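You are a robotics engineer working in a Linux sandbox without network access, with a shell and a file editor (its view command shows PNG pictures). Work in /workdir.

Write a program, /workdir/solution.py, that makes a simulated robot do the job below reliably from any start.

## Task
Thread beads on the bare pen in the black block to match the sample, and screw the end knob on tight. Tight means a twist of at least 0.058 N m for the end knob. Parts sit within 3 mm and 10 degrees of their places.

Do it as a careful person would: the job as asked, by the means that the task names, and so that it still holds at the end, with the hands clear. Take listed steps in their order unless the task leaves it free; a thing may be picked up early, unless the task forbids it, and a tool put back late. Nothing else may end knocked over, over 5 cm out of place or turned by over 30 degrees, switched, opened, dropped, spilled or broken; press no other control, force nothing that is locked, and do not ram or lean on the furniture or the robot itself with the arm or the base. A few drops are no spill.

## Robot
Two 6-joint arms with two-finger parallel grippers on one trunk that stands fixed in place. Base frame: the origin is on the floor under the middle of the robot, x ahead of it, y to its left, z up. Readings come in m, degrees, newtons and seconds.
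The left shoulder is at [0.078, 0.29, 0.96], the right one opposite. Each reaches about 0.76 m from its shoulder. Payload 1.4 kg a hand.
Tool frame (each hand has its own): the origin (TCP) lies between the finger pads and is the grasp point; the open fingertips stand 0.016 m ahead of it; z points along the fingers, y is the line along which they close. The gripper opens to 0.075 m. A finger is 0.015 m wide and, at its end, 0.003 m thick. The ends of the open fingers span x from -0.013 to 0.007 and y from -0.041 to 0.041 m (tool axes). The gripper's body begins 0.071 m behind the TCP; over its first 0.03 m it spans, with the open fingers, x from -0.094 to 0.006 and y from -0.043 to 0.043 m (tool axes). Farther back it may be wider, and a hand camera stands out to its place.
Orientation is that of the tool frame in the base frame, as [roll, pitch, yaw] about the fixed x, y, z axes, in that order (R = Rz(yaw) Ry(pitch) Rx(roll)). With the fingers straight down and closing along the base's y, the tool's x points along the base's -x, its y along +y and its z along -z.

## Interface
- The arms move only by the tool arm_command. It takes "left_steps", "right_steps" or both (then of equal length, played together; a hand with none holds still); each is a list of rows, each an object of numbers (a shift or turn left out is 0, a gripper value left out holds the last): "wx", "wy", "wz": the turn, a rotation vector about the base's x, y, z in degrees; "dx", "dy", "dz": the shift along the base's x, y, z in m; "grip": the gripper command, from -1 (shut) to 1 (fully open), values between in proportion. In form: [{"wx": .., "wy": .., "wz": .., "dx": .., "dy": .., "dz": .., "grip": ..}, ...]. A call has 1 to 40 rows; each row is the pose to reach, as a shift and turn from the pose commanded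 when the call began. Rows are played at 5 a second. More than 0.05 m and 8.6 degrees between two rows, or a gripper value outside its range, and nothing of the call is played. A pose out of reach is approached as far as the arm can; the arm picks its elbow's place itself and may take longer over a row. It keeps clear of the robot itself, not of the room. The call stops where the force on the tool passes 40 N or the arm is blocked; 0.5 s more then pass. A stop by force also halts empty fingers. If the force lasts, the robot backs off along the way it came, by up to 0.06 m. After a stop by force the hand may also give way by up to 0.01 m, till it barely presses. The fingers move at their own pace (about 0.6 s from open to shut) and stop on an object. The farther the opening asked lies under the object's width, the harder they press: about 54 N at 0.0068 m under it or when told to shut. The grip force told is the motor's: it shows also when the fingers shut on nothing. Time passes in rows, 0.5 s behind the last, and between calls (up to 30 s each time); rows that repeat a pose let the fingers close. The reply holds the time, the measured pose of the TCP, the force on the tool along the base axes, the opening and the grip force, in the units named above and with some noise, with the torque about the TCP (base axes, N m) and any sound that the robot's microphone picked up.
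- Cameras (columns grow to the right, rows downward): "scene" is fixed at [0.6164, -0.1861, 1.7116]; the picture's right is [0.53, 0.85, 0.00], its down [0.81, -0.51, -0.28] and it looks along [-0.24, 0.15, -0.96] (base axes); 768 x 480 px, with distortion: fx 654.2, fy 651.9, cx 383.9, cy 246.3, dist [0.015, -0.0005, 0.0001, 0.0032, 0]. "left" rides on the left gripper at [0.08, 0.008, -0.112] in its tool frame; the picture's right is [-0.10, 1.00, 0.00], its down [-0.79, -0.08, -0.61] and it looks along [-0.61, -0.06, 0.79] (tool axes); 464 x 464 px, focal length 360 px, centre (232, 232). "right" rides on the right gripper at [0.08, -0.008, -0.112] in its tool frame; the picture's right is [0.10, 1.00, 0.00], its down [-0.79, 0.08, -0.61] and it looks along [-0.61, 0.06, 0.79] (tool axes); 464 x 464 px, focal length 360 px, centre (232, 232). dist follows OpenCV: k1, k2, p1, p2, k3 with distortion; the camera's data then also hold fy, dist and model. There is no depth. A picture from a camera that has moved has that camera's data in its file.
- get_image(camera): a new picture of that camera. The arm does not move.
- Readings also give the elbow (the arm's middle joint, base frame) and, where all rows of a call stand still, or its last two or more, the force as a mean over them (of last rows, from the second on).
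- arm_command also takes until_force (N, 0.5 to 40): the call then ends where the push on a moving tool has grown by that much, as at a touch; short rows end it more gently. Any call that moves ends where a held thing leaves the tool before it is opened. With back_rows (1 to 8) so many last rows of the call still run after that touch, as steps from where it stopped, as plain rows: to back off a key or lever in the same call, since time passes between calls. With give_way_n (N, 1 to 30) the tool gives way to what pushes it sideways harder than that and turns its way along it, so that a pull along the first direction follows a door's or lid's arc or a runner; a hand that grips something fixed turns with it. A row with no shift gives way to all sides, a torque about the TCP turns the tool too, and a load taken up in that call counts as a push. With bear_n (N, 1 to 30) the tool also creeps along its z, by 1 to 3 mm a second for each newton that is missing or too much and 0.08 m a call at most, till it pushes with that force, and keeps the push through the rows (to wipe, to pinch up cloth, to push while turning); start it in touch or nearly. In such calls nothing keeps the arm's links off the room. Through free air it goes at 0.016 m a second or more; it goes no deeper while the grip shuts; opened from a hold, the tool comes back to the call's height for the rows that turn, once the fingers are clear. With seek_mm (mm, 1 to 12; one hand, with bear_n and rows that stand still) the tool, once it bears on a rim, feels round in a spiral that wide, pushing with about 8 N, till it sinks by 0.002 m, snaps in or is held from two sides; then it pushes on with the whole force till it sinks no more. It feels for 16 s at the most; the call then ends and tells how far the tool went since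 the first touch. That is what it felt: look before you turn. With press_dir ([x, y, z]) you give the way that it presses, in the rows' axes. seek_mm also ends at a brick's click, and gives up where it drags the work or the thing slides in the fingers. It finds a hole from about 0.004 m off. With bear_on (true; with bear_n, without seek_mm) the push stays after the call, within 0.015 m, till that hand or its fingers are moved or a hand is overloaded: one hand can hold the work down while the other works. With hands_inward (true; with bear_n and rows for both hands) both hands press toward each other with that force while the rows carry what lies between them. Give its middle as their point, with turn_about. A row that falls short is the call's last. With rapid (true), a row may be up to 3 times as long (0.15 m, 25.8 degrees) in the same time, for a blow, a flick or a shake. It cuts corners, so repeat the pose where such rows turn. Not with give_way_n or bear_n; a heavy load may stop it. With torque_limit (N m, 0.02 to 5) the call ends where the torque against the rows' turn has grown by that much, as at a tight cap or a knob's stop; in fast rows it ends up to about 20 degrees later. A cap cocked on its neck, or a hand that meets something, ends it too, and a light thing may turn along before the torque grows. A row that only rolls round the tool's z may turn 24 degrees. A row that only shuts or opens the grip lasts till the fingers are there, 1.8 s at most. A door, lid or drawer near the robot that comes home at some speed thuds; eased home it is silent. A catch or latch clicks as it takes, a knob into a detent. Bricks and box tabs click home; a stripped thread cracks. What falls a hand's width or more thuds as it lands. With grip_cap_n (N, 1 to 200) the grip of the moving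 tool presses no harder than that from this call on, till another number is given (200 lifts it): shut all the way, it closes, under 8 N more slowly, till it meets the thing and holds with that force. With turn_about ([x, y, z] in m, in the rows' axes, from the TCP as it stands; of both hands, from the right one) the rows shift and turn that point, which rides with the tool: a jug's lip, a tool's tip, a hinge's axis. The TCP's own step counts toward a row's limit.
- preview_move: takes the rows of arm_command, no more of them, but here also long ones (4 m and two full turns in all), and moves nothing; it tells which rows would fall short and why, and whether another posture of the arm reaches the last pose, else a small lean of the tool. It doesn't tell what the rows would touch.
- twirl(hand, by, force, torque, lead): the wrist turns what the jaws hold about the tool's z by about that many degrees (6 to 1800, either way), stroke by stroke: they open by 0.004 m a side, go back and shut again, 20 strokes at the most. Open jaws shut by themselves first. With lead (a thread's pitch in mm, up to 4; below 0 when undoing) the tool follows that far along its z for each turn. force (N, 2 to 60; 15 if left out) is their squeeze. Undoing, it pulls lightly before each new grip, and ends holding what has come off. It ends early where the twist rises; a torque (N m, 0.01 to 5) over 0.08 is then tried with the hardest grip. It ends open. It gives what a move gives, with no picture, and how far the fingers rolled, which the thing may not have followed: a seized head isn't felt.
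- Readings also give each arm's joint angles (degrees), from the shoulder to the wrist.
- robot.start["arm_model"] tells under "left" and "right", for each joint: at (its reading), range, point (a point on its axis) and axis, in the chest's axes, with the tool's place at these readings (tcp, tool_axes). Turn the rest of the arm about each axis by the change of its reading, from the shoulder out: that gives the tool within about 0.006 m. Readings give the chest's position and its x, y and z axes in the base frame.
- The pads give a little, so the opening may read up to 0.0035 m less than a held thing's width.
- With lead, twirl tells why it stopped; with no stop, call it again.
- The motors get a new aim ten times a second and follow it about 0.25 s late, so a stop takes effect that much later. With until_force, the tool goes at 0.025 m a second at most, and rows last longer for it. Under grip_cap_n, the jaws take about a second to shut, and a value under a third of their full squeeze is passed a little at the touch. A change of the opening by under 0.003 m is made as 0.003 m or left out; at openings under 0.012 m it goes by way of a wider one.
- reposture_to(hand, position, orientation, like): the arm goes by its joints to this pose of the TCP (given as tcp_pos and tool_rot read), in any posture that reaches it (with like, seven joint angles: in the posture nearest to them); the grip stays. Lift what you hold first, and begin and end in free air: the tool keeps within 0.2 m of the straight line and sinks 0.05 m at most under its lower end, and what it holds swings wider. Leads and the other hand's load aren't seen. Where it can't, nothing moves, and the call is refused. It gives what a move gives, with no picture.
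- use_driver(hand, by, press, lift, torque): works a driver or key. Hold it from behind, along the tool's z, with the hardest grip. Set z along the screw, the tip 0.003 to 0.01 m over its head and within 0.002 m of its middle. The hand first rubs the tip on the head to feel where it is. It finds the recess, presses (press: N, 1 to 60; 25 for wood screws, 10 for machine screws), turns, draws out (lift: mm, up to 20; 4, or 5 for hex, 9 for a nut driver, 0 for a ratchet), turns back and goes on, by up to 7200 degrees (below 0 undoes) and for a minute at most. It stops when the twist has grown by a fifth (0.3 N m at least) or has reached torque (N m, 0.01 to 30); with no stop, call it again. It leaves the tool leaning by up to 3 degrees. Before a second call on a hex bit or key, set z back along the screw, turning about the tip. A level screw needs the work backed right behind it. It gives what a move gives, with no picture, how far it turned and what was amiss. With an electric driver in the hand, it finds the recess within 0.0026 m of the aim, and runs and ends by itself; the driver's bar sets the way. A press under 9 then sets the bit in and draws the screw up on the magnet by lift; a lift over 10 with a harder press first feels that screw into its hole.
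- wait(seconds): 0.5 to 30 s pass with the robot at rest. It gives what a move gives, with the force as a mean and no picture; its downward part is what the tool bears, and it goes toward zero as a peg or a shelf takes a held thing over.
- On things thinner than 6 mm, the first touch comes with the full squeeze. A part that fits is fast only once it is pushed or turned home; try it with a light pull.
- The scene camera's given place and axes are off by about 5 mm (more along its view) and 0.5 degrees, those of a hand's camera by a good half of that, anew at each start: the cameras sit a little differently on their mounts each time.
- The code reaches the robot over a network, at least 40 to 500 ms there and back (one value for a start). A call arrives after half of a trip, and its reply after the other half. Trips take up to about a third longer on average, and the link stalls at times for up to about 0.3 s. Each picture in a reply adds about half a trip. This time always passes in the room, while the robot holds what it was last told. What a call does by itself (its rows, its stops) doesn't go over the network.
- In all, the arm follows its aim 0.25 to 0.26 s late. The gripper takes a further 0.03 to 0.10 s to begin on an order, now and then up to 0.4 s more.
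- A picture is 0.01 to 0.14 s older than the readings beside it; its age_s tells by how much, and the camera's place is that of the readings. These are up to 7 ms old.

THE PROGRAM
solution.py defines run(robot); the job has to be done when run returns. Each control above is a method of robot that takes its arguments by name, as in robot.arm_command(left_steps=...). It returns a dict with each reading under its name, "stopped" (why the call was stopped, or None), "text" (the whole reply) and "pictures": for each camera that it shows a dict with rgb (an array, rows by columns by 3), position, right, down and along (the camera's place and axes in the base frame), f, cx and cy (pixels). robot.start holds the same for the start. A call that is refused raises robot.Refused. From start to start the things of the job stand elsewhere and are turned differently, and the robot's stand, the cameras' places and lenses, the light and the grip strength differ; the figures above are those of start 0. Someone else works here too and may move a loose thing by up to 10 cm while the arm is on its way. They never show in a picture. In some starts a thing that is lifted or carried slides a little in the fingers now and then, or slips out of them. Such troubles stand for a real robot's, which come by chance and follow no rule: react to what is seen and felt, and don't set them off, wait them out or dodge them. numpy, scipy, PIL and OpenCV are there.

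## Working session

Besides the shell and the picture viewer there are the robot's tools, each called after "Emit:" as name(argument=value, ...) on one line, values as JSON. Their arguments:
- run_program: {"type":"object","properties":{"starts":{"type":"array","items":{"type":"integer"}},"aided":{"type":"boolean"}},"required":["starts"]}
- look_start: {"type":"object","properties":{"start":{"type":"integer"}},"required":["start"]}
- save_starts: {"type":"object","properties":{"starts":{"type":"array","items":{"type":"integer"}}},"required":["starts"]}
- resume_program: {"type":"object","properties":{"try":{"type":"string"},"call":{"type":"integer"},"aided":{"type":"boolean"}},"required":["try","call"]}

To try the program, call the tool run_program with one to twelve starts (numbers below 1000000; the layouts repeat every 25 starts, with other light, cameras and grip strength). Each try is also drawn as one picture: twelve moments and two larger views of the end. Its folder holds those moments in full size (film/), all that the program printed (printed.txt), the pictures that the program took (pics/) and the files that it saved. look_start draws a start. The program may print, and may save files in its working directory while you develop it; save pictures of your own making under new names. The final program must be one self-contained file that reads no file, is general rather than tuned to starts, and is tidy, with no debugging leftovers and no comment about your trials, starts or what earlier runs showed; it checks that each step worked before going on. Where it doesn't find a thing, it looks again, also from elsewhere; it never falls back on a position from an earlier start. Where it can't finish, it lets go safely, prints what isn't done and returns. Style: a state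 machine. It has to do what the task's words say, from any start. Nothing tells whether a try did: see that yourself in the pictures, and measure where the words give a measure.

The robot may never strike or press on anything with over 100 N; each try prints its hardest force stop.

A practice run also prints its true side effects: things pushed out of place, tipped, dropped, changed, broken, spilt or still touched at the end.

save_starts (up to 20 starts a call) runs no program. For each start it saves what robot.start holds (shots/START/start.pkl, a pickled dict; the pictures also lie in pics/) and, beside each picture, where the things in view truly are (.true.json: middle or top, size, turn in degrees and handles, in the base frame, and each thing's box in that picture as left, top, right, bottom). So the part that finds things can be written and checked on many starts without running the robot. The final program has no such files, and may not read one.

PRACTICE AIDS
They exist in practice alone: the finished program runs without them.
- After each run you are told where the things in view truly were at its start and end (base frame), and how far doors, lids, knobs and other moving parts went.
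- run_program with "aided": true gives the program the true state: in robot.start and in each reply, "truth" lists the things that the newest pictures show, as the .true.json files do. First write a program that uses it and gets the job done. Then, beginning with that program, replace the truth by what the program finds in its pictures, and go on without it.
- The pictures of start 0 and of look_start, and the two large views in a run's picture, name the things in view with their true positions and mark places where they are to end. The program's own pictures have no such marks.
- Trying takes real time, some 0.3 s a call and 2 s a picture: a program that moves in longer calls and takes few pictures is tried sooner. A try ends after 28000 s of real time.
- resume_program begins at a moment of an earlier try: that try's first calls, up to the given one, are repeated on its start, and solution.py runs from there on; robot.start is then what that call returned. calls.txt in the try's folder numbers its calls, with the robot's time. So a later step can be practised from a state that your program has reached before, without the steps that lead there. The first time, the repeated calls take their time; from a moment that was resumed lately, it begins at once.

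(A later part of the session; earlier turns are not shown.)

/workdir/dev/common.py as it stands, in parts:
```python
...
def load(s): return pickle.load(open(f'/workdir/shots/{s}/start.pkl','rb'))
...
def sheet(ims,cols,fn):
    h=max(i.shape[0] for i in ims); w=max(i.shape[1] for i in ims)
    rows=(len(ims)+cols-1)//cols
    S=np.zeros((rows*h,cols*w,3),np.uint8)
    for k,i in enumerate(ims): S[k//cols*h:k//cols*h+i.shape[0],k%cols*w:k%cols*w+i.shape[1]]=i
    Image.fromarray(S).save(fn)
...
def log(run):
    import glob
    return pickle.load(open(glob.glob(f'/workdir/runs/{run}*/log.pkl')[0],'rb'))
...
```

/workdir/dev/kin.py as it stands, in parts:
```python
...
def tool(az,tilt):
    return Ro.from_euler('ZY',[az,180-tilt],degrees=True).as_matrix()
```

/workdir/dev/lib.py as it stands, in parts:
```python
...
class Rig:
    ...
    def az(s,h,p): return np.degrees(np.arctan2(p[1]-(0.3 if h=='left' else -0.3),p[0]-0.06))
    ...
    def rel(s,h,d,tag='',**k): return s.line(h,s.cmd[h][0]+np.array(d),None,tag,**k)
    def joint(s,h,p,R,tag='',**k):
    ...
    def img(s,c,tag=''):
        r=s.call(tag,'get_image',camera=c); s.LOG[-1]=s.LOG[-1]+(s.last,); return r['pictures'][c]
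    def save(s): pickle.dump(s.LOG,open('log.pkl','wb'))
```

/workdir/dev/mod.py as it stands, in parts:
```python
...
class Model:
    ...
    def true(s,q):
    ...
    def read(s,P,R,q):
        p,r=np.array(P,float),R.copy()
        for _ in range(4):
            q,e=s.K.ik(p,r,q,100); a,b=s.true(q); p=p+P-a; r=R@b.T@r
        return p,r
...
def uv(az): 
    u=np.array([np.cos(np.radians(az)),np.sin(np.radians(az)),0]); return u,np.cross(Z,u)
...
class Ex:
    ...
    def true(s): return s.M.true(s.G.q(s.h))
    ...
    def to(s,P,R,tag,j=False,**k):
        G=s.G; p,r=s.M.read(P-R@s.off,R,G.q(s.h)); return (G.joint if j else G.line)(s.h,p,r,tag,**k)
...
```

Emit:
resume_program(try="015_start13", call=230, aided=true)

```text
start 13: the program ran to its end; ended at 485 s after 110 calls; force stops 0; side effects: bp block was pushed out of place; bp knob is still touched; picture: runs/018_start13/film.png
truly, at the start (base frame, m): gold spacer bead middle [0.578, -0.008, 0.744], turned -93.0 degrees; purple round bead middle [0.381, -0.073, 0.747], turned 55.0 degrees; white faceted bead middle [0.43, -0.034, 0.745], turned 94.0 degrees; pink melon bead middle [0.623, -0.112, 0.748], turned 12.0 degrees; teal round bead middle [0.389, 0.025, 0.747], turned 72.0 degrees; gold spacer bead middle [0.461, 0.037, 0.744], turned 102.0 degrees; end knob middle [0.326, -0.06, 0.748], turned -46.0 degrees; pin board middle [0.479, -0.17, 0.747], turned -90.0 degrees; bare pen middle [0.511, -0.04, 0.822], turned -90.0 degrees; blue faceted bead middle [0.505, -0.17, 0.755], turned -90.0 degrees; pin board middle [0.479, 0.09, 0.747], turned -90.0 degrees; pen block middle [0.511, -0.04, 0.764], turned -90.0 degrees; yellow round bead middle [0.557, 0.09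, 0.757], turned -90.0 degrees; sliding lid middle [0.466, 0.362, 0.749], turned 0.0 degrees; sample stand middle [0.64, 0.119, 0.823], turned -73.0 degrees
truly, at the end (base frame, m): gold spacer bead middle [0.578, -0.008, 0.744], turned -93.0 degrees; purple round bead middle [0.381, -0.073, 0.747], turned 55.0 degrees; white faceted bead middle [0.43, -0.034, 0.745], turned 94.0 degrees; pink melon bead middle [0.623, -0.112, 0.748], turned 12.0 degrees; teal round bead middle [0.389, 0.025, 0.747], turned 72.0 degrees; gold spacer bead middle [0.461, 0.037, 0.744], turned 102.0 degrees; end knob middle [0.504, -0.035, 0.899], turned -99.0 degrees; bare pen middle [0.504, -0.034, 0.822], turned -132.0 degrees; pen block middle [0.503, -0.034, 0.764], turned -126.0 degrees; blue faceted bead middle [0.505, -0.17, 0.755], turned -90.0 degrees; yellow round bead middle [0.557, 0.09, 0.757], turned -90.0 degrees; pin board middle [0.479, 0.09, 0.747], turned -90.0 degrees; pin board middle [0.479, -0.17, 0.747], turned -90.0 degrees; sample stand middle [0.64, 0.119, 0.823], turned -73.0 degrees; sliding lid middle [0.466, 0.362, 0.749], turned 0.0 degrees
w 0.0105
5 0.1 0.09 [5.3, 3.5, 0.8] 25.4 0.0132 knob -46.0 pen -95.0 block -90.0 [0.511, -0.04, 0.764]
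-5 0.16 0.13 [5.0, 2.5, 0.4] 25.3 0.0132 knob -54.0 pen -96.0 block -90.0 [0.511, -0.04, 0.764]
-15 0.18 0.13 [-3.9, -2.7, 1.5] 25.0 0.0132 knob -62.0 pen -98.0 block -92.0 [0.512, -0.041, 0.764]
w 0.0095
5 0.16 0.12 [4.3, 1.5, 0.6] 31.8 0.0128 knob -65.0 pen -99.0 block -93.0 [0.512, -0.041, 0.764]
-5 0.27 0.21 [-1.1, -1.3, 0.1] 32.6 0.0129 knob -69.0 pen -102.0 block -93.0 [0.512, -0.041, 0.764]
-15 0.14 0.15 [-4.3, -4.5, -0.1] 32.7 0.0129 knob -68.0 pen -100.0 block -94.0 [0.512, -0.042, 0.764]
w 0.0085
5 0.19 0.16 [8.1, 2.9, 1.0] 33.6 0.0128 knob -69.0 pen -101.0 block -94.0 [0.512, -0.042, 0.764]
-5 0.27 0.24 [8.6, 3.6, 1.6] 33.5 0.0129 knob -71.0 pen -103.0 block -94.0 [0.512, -0.042, 0.764]
-15 0.19 0.15 [-7.3, -5.1, 0.0] 33.8 0.0129 knob -70.0 pen -103.0 block -96.0 [0.512, -0.043, 0.764]
w 0.0075
5 0.2 0.18 [3.6, 0.9, 2.0] 48.9 0.0126 knob -71.0 pen -103.0 block -96.0 [0.512, -0.043, 0.764]
-5 0.34 0.26 [-1.3, -1.7, -0.3] 49.2 0.0126 knob -74.0 pen -107.0 block -97.0 [0.511, -0.042, 0.764]
-15 0.25 0.25 [-5.3, -3.8, 1.0] 49.4 0.0126 knob -83.0 pen -116.0 block -107.0 [0.508, -0.043, 0.764]
w 0.0
5 0.25 0.19 [-0.2, -2.0, 5.8] 55.2 0.0125 knob -81.0 pen -113.0 block -108.0 [0.508, -0.043, 0.764]
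-5 0.21 0.19 [-3.7, -2.0, 2.7] 55.2 0.0125 knob -90.0 pen -123.0 block -117.0 [0.506, -0.036, 0.764]
-15 0.24 0.22 [-6.5, -3.4, 2.4] 54.9 0.0125 knob -99.0 pen -131.0 block -124.0 [0.505, -0.031, 0.764]
```

```bash
cd /workdir; cat > solution.py <<'E'
import sys; sys.path.insert(0,'/workdir/dev')
from mod import *
np.set_printoptions(precision=1,suppress=True)
def run(robot):
    G=Rig(robot)
    try: go(G)
    finally: G.save()
def go(G):
    h='right'; E=Ex(G,h); pen=np.array([0.511,-0.04,0.898]); O=Ex(G,'left')
    O.to([0.3,0.3,1.0],tool(0,20),'park',j=True)
    for b in ([0.381,-0.073,0.747],[0.326,-0.06,0.748],[0.389,0.025,0.747],[0.43,-0.034,0.745],[0.461,0.037,0.744],[0.623,-0.112,0.748]):
        b=np.array(b); az=G.az(h,b); u,v=uv(az); R=tool(az,42)
        E.to(b-0.03*u+0.2*Z,R,'up',j=True,quiet=True); E.to(b-0.03*u+0.016*Z,R,'near',quiet=True); G.img(h,'part'); G.rel(h,[0,0,0.19],quiet=True)
    # hand seen from the side and the front
    E.to([0.42,-0.1,0.97],tool(0,35),'show',j=True,grip=-0.1); 
    O.to([0.36,0.2,1.03],tool(-90,55),'obs',j=True); G.img('left','hand')
    E.to([0.42,-0.1,0.97],tool(70,35),'show',j=True); G.img('left','hand')
    E.to([0.42,-0.1,0.97],tool(0,35),'show',j=True)
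    O.to([0.36,0.3,1.13],tool(-85,55),'obs',j=True); G.img('left','hand')
    O.to([0.3,0.3,1.0],tool(0,20),'park',j=True); E.to([0.3,-0.3,1.0],tool(0,20),'park',j=True)
    s=np.array([0.64,0.119,0.87]); az=G.az('left',s); u,v=uv(az)
    O.to(s-0.06*u+0.1*Z,tool(az,50),'s',j=True); O.to(s-0.06*u,tool(az,50),'s'); G.img('left','sample')
E
```

```text
(no output)
```

Emit:
run_program(starts=[13], aided=true)

```text
start 13: the program ran to its end; ended at 81 s after 38 calls; force stops 0; side effects: none; picture: runs/019_start13/film.png
truly, at the start (base frame, m): gold spacer bead middle [0.578, -0.008, 0.744], turned -93.0 degrees; purple round bead middle [0.381, -0.073, 0.747], turned 55.0 degrees; white faceted bead middle [0.43, -0.034, 0.745], turned 94.0 degrees; pink melon bead middle [0.623, -0.112, 0.748], turned 12.0 degrees; teal round bead middle [0.389, 0.025, 0.747], turned 72.0 degrees; gold spacer bead middle [0.461, 0.037, 0.744], turned 102.0 degrees; end knob middle [0.326, -0.06, 0.748], turned -46.0 degrees; pin board middle [0.479, -0.17, 0.747], turned -90.0 degrees; bare pen middle [0.511, -0.04, 0.822], turned -90.0 degrees; blue faceted bead middle [0.505, -0.17, 0.755], turned -90.0 degrees; pin board middle [0.479, 0.09, 0.747], turned -90.0 degrees; pen block middle [0.511, -0.04, 0.764], turned -90.0 degrees; yellow round bead middle [0.557, 0.09, 0.757], turned -90.0 degrees; sliding lid middle [0.466, 0.362, 0.749], turned 0.0 degrees; sample stand middle [0.64, 0.119, 0.823], turned -73.0 degrees
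truly, at the end (base frame, m): purple round bead middle [0.381, -0.073, 0.747], turned 55.0 degrees; white faceted bead middle [0.43, -0.034, 0.745], turned 94.0 degrees; pink melon bead middle [0.623, -0.112, 0.748], turned 12.0 degrees; teal round bead middle [0.389, 0.025, 0.747], turned 72.0 degrees; gold spacer bead middle [0.461, 0.037, 0.744], turned 102.0 degrees; end knob middle [0.326, -0.06, 0.748], turned -46.0 degrees; sample stand middle [0.64, 0.119, 0.823], turned -73.0 degrees; yellow round bead middle [0.557, 0.09, 0.757], turned -90.0 degrees; pin board middle [0.479, 0.09, 0.747], turned -90.0 degrees; bare pen middle [0.511, -0.04, 0.822], turned -90.0 degrees; pen block middle [0.511, -0.039, 0.764], turned -90.0 degrees; sliding lid middle [0.466, 0.362, 0.749], turned 0.0 degrees; pin board middle [0.479, -0.17, 0.747], turned -90.0 degrees; blue faceted bead middle [0.505, -0.17, 0.755], turned -90.0 degrees
  1 park     l t=2.4 p=[ 301.   300.  1002.2] e=[ 0.2 -1.   0.3] er=[0.1 0.3 0. ] F=[4.7, 0.2, 4.1] T=[-0.06, 0.09, 0.0] w=0.0750 g=0.1
 26 show     r t=46.1 p=[ 427.9 -104.9  963. ] e=[ 3.8  1.4 -1.2] er=[ 0.4 -0.1  0.3] F=[6.9, 3.6, 2.0] T=[0.04, 0.05, 0.09] w=0.0341 g=0.1
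 27 obs      l t=50.7 p=[ 357.2  199.2 1027.8] e=[-1.7  0.6 -1.4] er=[0.6 0.2 0.3] F=[-3.6, -2.4, -2.6] T=[0.1, -0.02, 0.04] w=0.0750 g=0.1
 29 show     r t=54.5 p=[ 422.1 -103.3  966.1] e=[-1.5 -0.6  0.7] er=[-0.4 -0.3 -0.4] F=[-4.1, -1.0, -2.5] T=[-0.05, -0.01, -0.08] w=0.0341 g=0.2
 31 show     r t=58.4 p=[ 424.6 -107.5  960.3] e=[ 0.5 -1.2 -3.9] er=[-0.1  0.9  0.2] F=[-0.7, -0.1, -0.4] T=[-0.01, 0.04, 0.02] w=0.0341 g=0.0
IK FAIL obs 1.3066824584076544
 32 obs      l t=66.8 p=[583.5 161.9 832.7] e=[35.7  4.6 99.5] er=[ -0.5 -18.7   0.7] F=[-0.9, 1.1, 23.7] T=[3.0, -0.32, 0.07] w=0.0739 g=0.0
IK FAIL park 2.2196929024896215
   !! 34 park stopped in row 7 (left hand): the arm was blocked (forearm on something outside); the commanded pose is now the measured one ['the left forearm leant on something, up to 12 N', 'stops so far: 1', 'stopped in row 7 (left hand): the arm was blocked (forearm on something outside); the commanded pose is now the measured one']
 34 park     l t=69.5 p=[573.2 160.6 845.2] e=[0. 0. 0.] er=[0. 0. 0.] F=[1.2, -1.1, -2.1] T=[-0.06, 0.0, 0.02] w=0.0750 g=0.0
   !! 35 park None ['stops so far: 1']
 35 park     r t=72.4 p=[ 306.2 -300.2  994.6] e=[ 4.5 -0.4 -2.5] er=[-0.3  0.2  0.1] F=[2.3, 1.9, 2.1] T=[-0.01, -0.05, -0.09] w=0.0341 g=0.1
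IK FAIL s 0.9167348423820936
   !! 36 s None ['stops so far: 1']
 36 s        l t=77.4 p=[ 500.    83.5 1092.7] e=[ 0.9 -2.8 -8.1] er=[-0.1 -0.3  1.4] F=[3.5, 0.1, 1.4] T=[-0.03, 0.04, 0.0] w=0.0750 g=0.0
   !! 37 s None ['stops so far: 1']
 37 s        l t=80.4 p=[582.8 130.1 888. ] e=[ 1.2 -3.1  7. ] er=[-0.2 -2.6  0.4] F=[4.2, -0.3, 1.8] T=[-0.06, 0.14, -0.01] w=0.0750 g=0.1
```

```bash
cd /workdir; cat > dev/an11.py <<'E'
import sys; sys.path.insert(0,'dev')
from common import *; from mod import *
L=log('019'); X=pickle.load(open('dev/calx.pkl','rb')); K={h:Kin(L[0][3]['arm_model'][h]) for h in('left','right')}; M={h:Model(K[h],X[13,h]) for h in K}
def cam(e,h):
    p=e[3]['pictures'][h]; r=e[5]; q=np.radians(np.array(r[h+'_joint angles'])[IDX]); P,R=M[h].true(q); P0=np.array(r[h+'_tcp_pos']); R0=rot(r[h+'_tool_rot'])
    x=M[h].x; pos=P+R@(R0.T@(p['position']-P0)+x[6:9]*1e-3); C=R@ex(np.radians(x[9:12]))@R0.T@np.c_[p['right'],p['down'],p['along']]
    return pos,C,p['rgb']
def rect(c,X0,half,res,az=None):
    pos,C,im=c; d=X0-pos; d[2]=0; d/=np.linalg.norm(d); v=np.cross(d,Z)
    n=int(2*half/res); g=(np.arange(n)-n/2+.5)*res
    P=X0+g[None,:,None]*v-g[:,None,None]*Z; Y=(P-pos)@C; m=(Y[...,:2]/Y[...,2:]*360.5+231.5).astype(np.float32)
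    return cv2.remap(im,m[...,0],m[...,1],cv2.INTER_CUBIC)
def grid(o,step):
    o=o.copy(); c=o.shape[0]//2
    for k in range(-20,21):
        for j in range(-20,21): cv2.circle(o,(int(c+k*step),int(c+j*step)),1 if k%5 or j%5 else 2,(255,255,0) if k%5 or j%5 else (255,0,0),-1)
    return o
if __name__=='__main__':
    B=[[0.381,-0.073,0.747],[0.326,-0.06,0.7475],[0.389,0.025,0.747],[0.43,-0.034,0.745],[0.461,0.037,0.744],[0.623,-0.112,0.7485]]
    E=[e for e in L if e[0]=='part']; ims=[grid(rect(cam(e,'right'),np.array(b),0.015,0.03/450),30) for e,b in zip(E,B)]
    e=[e for e in L if e[0]=='sample'][0]
    ims+=[grid(rect(cam(e,'left'),np.array([0.64,0.119,z]),0.03,0.06/450),15) for z in (0.83,0.88)]
    sheet(ims,4,'dev/a.png')
    E=[e for e in L if e[0]=='hand']; sheet([cv2.resize(e[3]['pictures']['left']['rgb'][::-1,::-1],None,fx=1.35,fy=1.35) for e in E],3,'dev/b.png')
E
python dev/an11.py
```

```text
(no output)
```

View /workdir/dev/a.png

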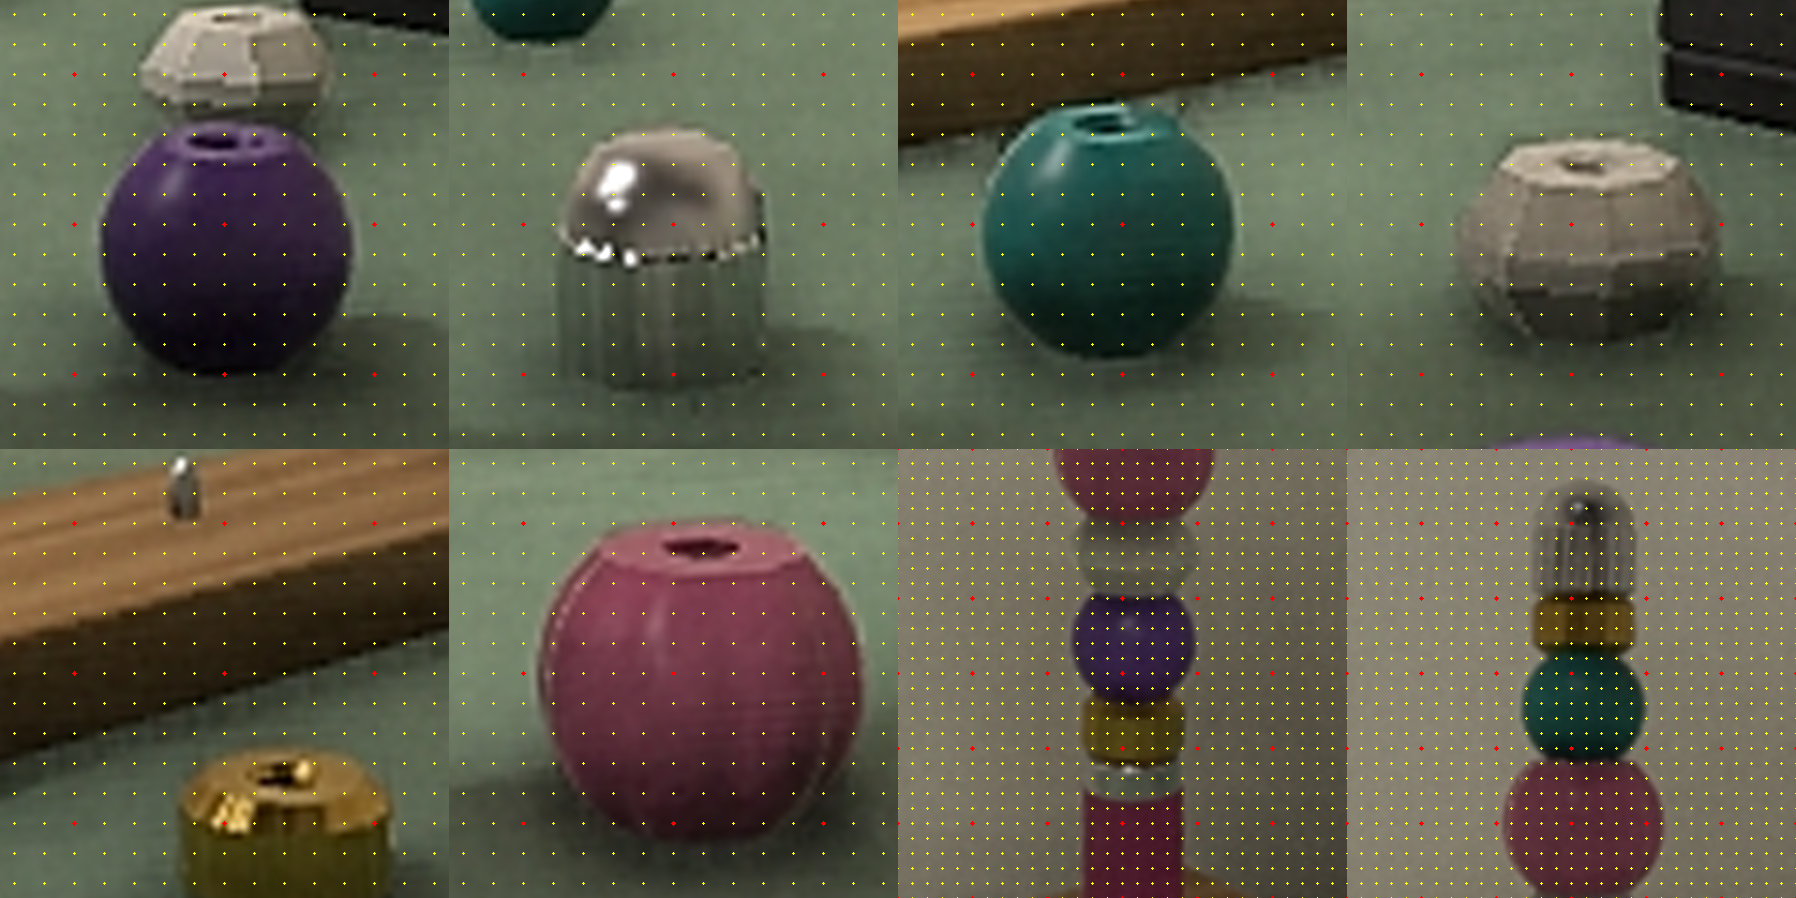

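View /workdir/dev/b.png

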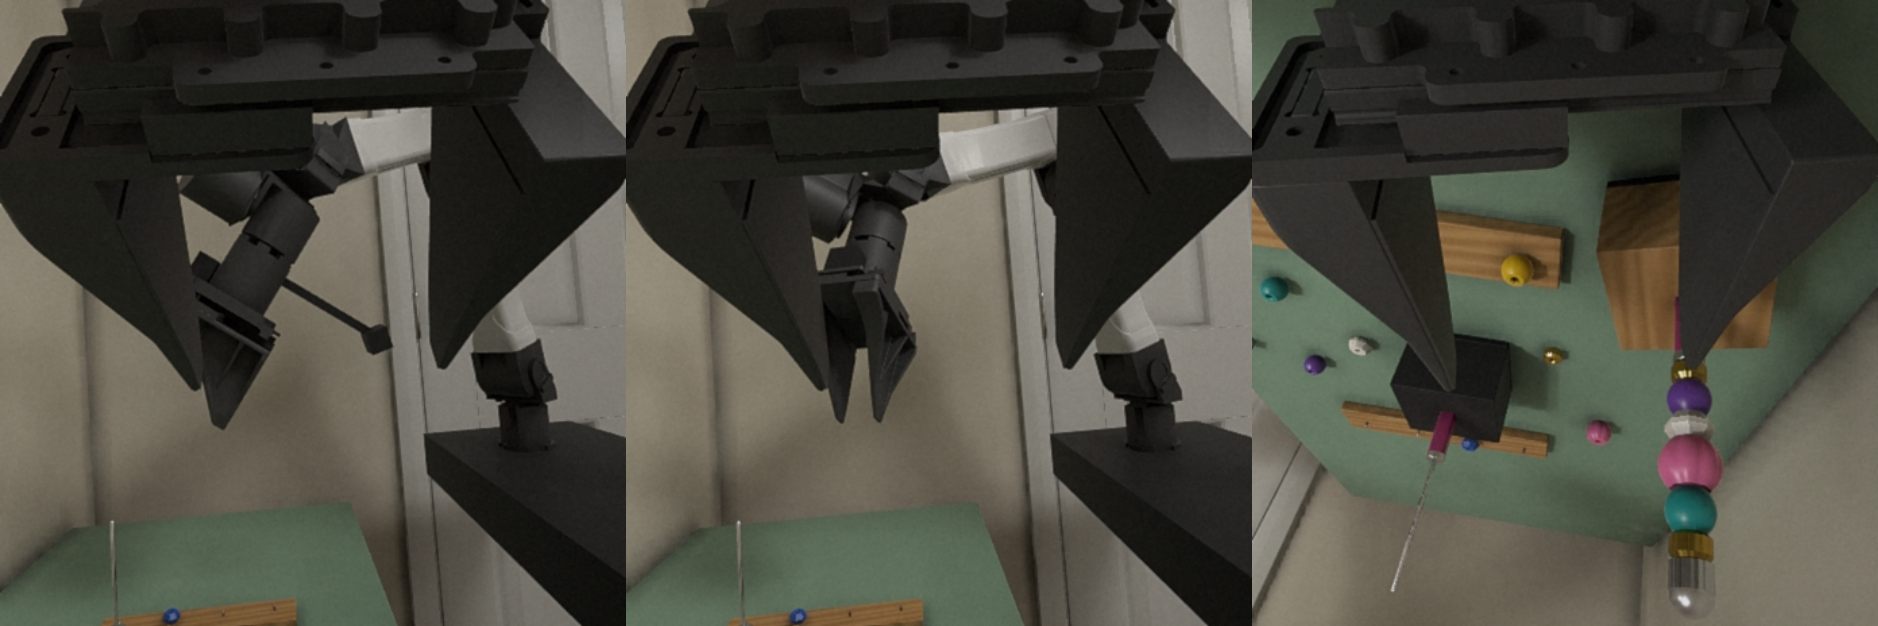

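```bash
mkdir -p /workdir/src; cd /workdir/src; cat > a_head.py <<'E'
"""Thread beads on the bare pen to match the sample, and screw the end knob on tight.

Both hand cameras first survey the table, which also calibrates the arms. Each part is then
picked under its hand's camera and lined up over the rod while the other hand watches from the
side. The knob is screwed on by swinging the hand about the rod until the block turns along.

Lengths are in metres and angles in radians. A "read" pose is what the motors report; every
other pose is a true one, in a frame whose table top lies at TABLE.
"""
from collections import Counter, namedtuple
from itertools import product

import cv2
import numpy as np
from scipy.spatial.transform import Rotation

MM, DEG = 1e-3, np.pi / 180
UP = np.array([0.0, 0.0, 1.0])
TABLE = 0.74
CRUISE = TABLE + 0.21                      # fingertip height that clears the pen and the sample
CORNER = np.array([5, 0, 16]) * MM         # between the fingertips' lowest corners, tool frame


class Trouble(Exception):
    """A step did not work out."""


# ---------------------------------------------------------------- geometry

class Pose(namedtuple("Pose", "p R")):
    """A position and its axes (columns)."""

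    def at(self, local):
        return self.p + np.asarray(local) @ self.R.T

    def local(self, point):
        return (np.asarray(point) - self.p) @ self.R

    def moved(self, shift):
        return Pose(self.p + shift, self.R)

    def times(self, other):
        return Pose(self.at(other.p), self.R @ other.R)

    def inverse(self):
        return Pose(-self.p @ self.R, self.R.T)


def norm(v):
    return np.linalg.norm(v, axis=-1)


def unit(v):
    return v / np.linalg.norm(v, axis=-1, keepdims=True)


def flat(v):
    return v * np.array([1.0, 1.0, 0.0])


def wrap(angle, period=2 * np.pi):
    return (angle + period / 2) % period - period / 2


def skew(v):
    return np.array([[0, -v[2], v[1]], [v[2], 0, -v[0]], [-v[1], v[0], 0]])


def turn(vector):
    return cv2.Rodrigues(np.asarray(vector, float))[0]


def turn_between(start, end):
    return Rotation.from_matrix(end @ start.T).as_rotvec()


def heading(azimuth):
    return np.array([np.cos(azimuth), np.sin(azimuth), 0.0])


def azimuth_of(v):
    return np.arctan2(v[1], v[0])


def hand_pose(point, azimuth, tilt, roll=0.0, offset=CORNER):
    """The pose that puts `offset` (tool frame) at `point`, fingers leaning toward `azimuth`."""
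    axes = turn(UP * azimuth) @ turn([0, np.pi - tilt, 0]) @ turn(UP * roll)
    return Pose(point - axes @ offset, axes)


E
cat > b_arm.py <<'E'
# ---------------------------------------------------------------- arms

# Balls (x, y, z, radius in the tool frame) that cover the hand; a finger's y counts from its pad.
FINGER_BALLS = np.array([[3, 1.5, 14, 2], [-5, 1.5, 14, 2], [1, 3, 4, 3.5], [-9, 3, 4, 3.5],
                         [0, 5, -8, 5], [-15, 5, -8, 5], [-2, 8, -24, 8], [-23, 8, -24, 8],
                         [-7, 14, -50, 14], [-38, 14, -50, 14]]) * MM
BODY_BALLS = np.array([[-18, 28, -85, 28], [-18, -28, -85, 28], [-72, 28, -85, 28],
                       [-72, -28, -85, 28], [-44, 0, -130, 35], [-44, 0, -175, 35],
                       [20, 0, -135, 10], [50, 0, -127, 10], [84, 0, -117, 17]]) * MM
FINGERS = 2 * len(FINGER_BALLS)


class Arm:
    """One arm: its kinematics, its calibration and its latest readings."""

    JOINTS = [0, 1, 3, 4, 5, 6]
    SQUARE = np.array([0, 0, 90, 90, 90, 0]) * DEG       # upper arm up, forearm level, hand down
    PLAY = -np.array([0.17, 0.03, 0.01, 0.02, 0.07, 0.04]) * DEG
    # Calibration: joint offsets, sag per N m, base shift, base tilt, camera turn.
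    EXPECTED = np.r_[np.zeros(6), np.array([0, 0.06, 0, 0.4, 1, 1]) * DEG, np.zeros(8)]
    SPREAD = np.r_[np.array([1, 1, 1, 3, 3, 3, 0.001, 0.06, 0.04, 0.15, 0.4, 0.5]) * DEG,
                   np.array([15, 8, 8]) * MM, np.array([0.5, 1, 0.3, 0.3, 0.3]) * DEG]

    def __init__(self, name, start):
        model, chest = start["arm_model"][name], np.array(start["chest position"])
        self.name = name
        self.inward = -1 if name == "left" else 1
        self.rest = np.radians(model["at"])[self.JOINTS]
        self.limits = np.radians(model["range"])[self.JOINTS]
        self.pivots = np.array(model["point"])[self.JOINTS] + chest
        self.axes = unit(np.array(model["axis"])[self.JOINTS])
        self.tool = Pose(model["tcp"] + chest, turn(turn_between(np.eye(3), np.transpose(model["tool_axes"]))))
        pivots, _, tool = self.chain(self.SQUARE)
        wrist = np.r_[pivots[5, :2], pivots[4, 2]]
        self.base = pivots[0]
        self.links = np.diff(np.vstack([pivots[:4], wrist])[:, [2, 0]], axis=0) @ [1, 1j]
        self.wrist = tool.local(wrist)
        self.errors = self.EXPECTED.copy()
        self.q, self.sense = self.rest, np.zeros(6)
        self.update(start)
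        self.command = self.read
        picture = start["pictures"][name]
        self.mount = self.read.inverse().times(given_camera(picture))
        self.table_colour = None
        self.carries = None

    def update(self, reply):
        q = np.radians(reply[self.name + "_joint angles"])[self.JOINTS]
        self.sense = np.clip(self.sense + (q - self.q) / (0.3 * DEG), -1, 1)
        self.q = q
        axes = Rotation.from_euler("xyz", reply[self.name + "_tool_rot"], degrees=True).as_matrix()
        self.read = Pose(np.array(reply[self.name + "_tcp_pos"]), axes)
        self.width = reply[self.name + "_gripper_width"]

    def chain(self, q):
        """The joints' pivots and axes and the tool's pose at joint angles q."""
        frame, pivots, axes = Pose(np.zeros(3), np.eye(3)), [], []
        for pivot, axis, angle in zip(self.pivots, self.axes, q - self.rest):
            pivots.append(frame.at(pivot))
            axes.append(frame.R @ axis)
            step = turn(axis * angle)
            frame = frame.times(Pose(pivot - step @ pivot, step))
        return np.array(pivots), np.array(axes), frame.times(self.tool)

    def joints(self, pose):
        """The joint angles of a read pose, or None if the arm cannot stretch to it."""
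        wrist = pose.at(self.wrist) - self.base
        yaw = azimuth_of(wrist)
        axes = turn(-UP * yaw) @ pose.R * [-1, 1, -1]
        pitch, swing, roll = Rotation.from_matrix(axes).as_euler("YXZ")
        shoulder, upper, fore, drop = self.links        # in the arm's plane: up + i * outward
        reach = wrist[2] + 1j * norm(wrist[:2]) - shoulder - drop * np.exp(1j * pitch)
        bend = (abs(reach) ** 2 - abs(upper) ** 2 - abs(fore) ** 2) / (2 * abs(upper) * abs(fore))
        if abs(bend) > 1:
            return None
        elbow = np.arccos(bend) - np.angle(fore / upper)
        lift = np.angle(reach / (upper + fore * np.exp(1j * elbow)))
        return self.SQUARE + [yaw, lift, elbow, pitch - lift - elbow, -swing, -roll]

    def gravity(self, q):
        """The weight's torque on each joint."""
        pivots, axes, tool = self.chain(q)
        centres = np.array([(pivots[1] + pivots[2]) / 2, (pivots[2] + pivots[3]) / 2,
                            pivots[4], pivots[5], tool.at([-0.04, 0, -0.1])])
        weights = np.triu(np.tile([13.7, 9.8, 4.4, 3.9, 6.9], (6, 1)), -1)
        return np.einsum("jk,jki,ji->j", weights, np.cross(UP, centres - pivots[:, None]), axes)

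    def deflection(self, load):
        return self.errors[:6] + self.errors[6:12] * load

    def footing(self):
        tilt = turn(np.r_[self.errors[15:17], 0])
        return Pose(self.base - tilt @ self.base + self.errors[12:15], tilt)

    def true_pose(self, read, sense=0):
        q = self.joints(read)
        if q is None:
            q = self.q
        bent = self.chain(q + self.deflection(self.gravity(q)) + self.PLAY * sense)[2]
        return self.footing().times(bent).times(self.chain(q)[2].inverse().times(read))

    @property
    def pose(self):
        return self.true_pose(self.read, self.sense)

    def solve(self, pose, spare=4 * DEG):
        """The joint readings that give a true pose, or None if it is not well within reach."""
        q = self.joints(self.footing().inverse().times(pose))
        if q is None:
            return None
        q = q - self.deflection(self.gravity(q))
        inside = np.all((q > self.limits[:, 0] + spare) & (q < self.limits[:, 1] - spare))
        return q if inside and q[2] > 20 * DEG + spare else None

    def balls(self, q, width):
        """Balls (x, y, z, radius) that cover the arm, the fingers first."""
        pivots, axes, tool = self.chain(q + self.deflection(self.gravity(q)))
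        finger = FINGER_BALLS + [0, width / 2, 0, 0]
        hand = np.vstack([finger, finger * [1, -1, 1, 1], BODY_BALLS])
        centres = np.vstack([tool.at(hand[:, :3]), tool.at(self.wrist) - 0.07 * axes[4],
                             np.linspace(pivots[3], pivots[1] + [0, 0, 0], 1),
                             np.linspace(pivots[3], pivots[2], 7)[1:], np.linspace(pivots[2], pivots[1], 6)[1:]])
        return np.c_[self.footing().at(centres), np.r_[hand[:, 3], np.full(len(centres) - len(hand), 0.04)]]

    def bearing(self, point):
        return azimuth_of(point - self.base)

    def distance(self, point):
        return norm(flat(point - self.base))

    def home(self):
        azimuth = 15 * DEG * self.inward
        return hand_pose(flat(self.base) + 0.22 * heading(azimuth) + (CRUISE + 0.06) * UP, azimuth, 5 * DEG)


def given_camera(picture):
    return Pose(np.array(picture["position"]), np.c_[picture["right"], picture["down"], picture["along"]])


E
cd /workdir; cat src/a_head.py src/b_arm.py > dev/t.py; cat >> dev/t.py <<'E'
import sys,time; sys.path.insert(0,'dev')
from common import load
np.set_printoptions(precision=4,suppress=True)
for s in (0,13,8):
  for h in('left','right'):
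    A=Arm(h,load(s)); print(A.links,A.wrist,np.degrees(A.joints(A.read)-A.q))
rng=np.random.default_rng(0); E=[]
for i in range(200):
    q=np.radians(rng.uniform([-60,-20,25,-60,30,-100],[60,80,150,80,150,100])); P=A.chain(q)[2]; qq=A.joints(P); E.append(np.degrees(np.abs(qq-q)).max() if qq is not None else 99)
print(np.sort(E)[[100,180,190,199]])
P=hand_pose(np.array([.5,0,.9]),.5,.6); A.errors+=A.SPREAD*rng.normal(size=20)
t=time.time(); q=A.solve(P); b=A.balls(q,0.02); print(time.time()-t, A.true_pose(A.chain(q)[2]).p-P.p,A.gravity(q))
E
python dev/t.py
```

```text
[ 0.0409+0.02j   0.264 +0.j     0.06  +0.245j -0.0741+0.j   ] [-0.044   0.     -0.1663] [-56.7622   0.0891  -0.1006   0.0013  -0.8536 -56.5624]
[ 0.0409+0.02j   0.264 +0.j     0.06  +0.245j -0.0739-0.j   ] [-0.044   0.0001 -0.1664] [ 0.0697  0.0151 -0.0823 -0.0734 -0.0651 -0.0307]
[ 0.0409+0.02j    0.264 +0.0001j  0.06  +0.2449j -0.074 +0.j    ] [-0.044   0.     -0.1663] [-82.6025   0.0163   0.0403  -0.0087  -0.7944 -82.2009]
[ 0.0409+0.02j    0.264 -0.j      0.06  +0.245j  -0.0739+0.0001j] [-0.044   0.     -0.1664] [ 0.0535  0.0704 -0.0413  0.0017  0.0212  0.0495]
[ 0.0409+0.02j    0.264 +0.j      0.0599+0.2449j -0.0739+0.0001j] [-0.044   0.     -0.1663] [ 0.7936  0.0421 -0.0315 -0.0133 -0.9041  0.7936]
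[ 0.0409+0.02j    0.264 -0.j      0.0601+0.245j  -0.0739-0.0001j] [-0.0439  0.     -0.1663] [ 0.0627 -0.0199 -0.0417 -0.0684  0.0488  0.0627]
[  0.008    0.0198   0.0379 360.0197]
0.0009539127349853516 [-0.0001  0.0001 -0.    ] [ 0.     11.1014  6.136   1.0779 -0.0233 -0.0003]
```

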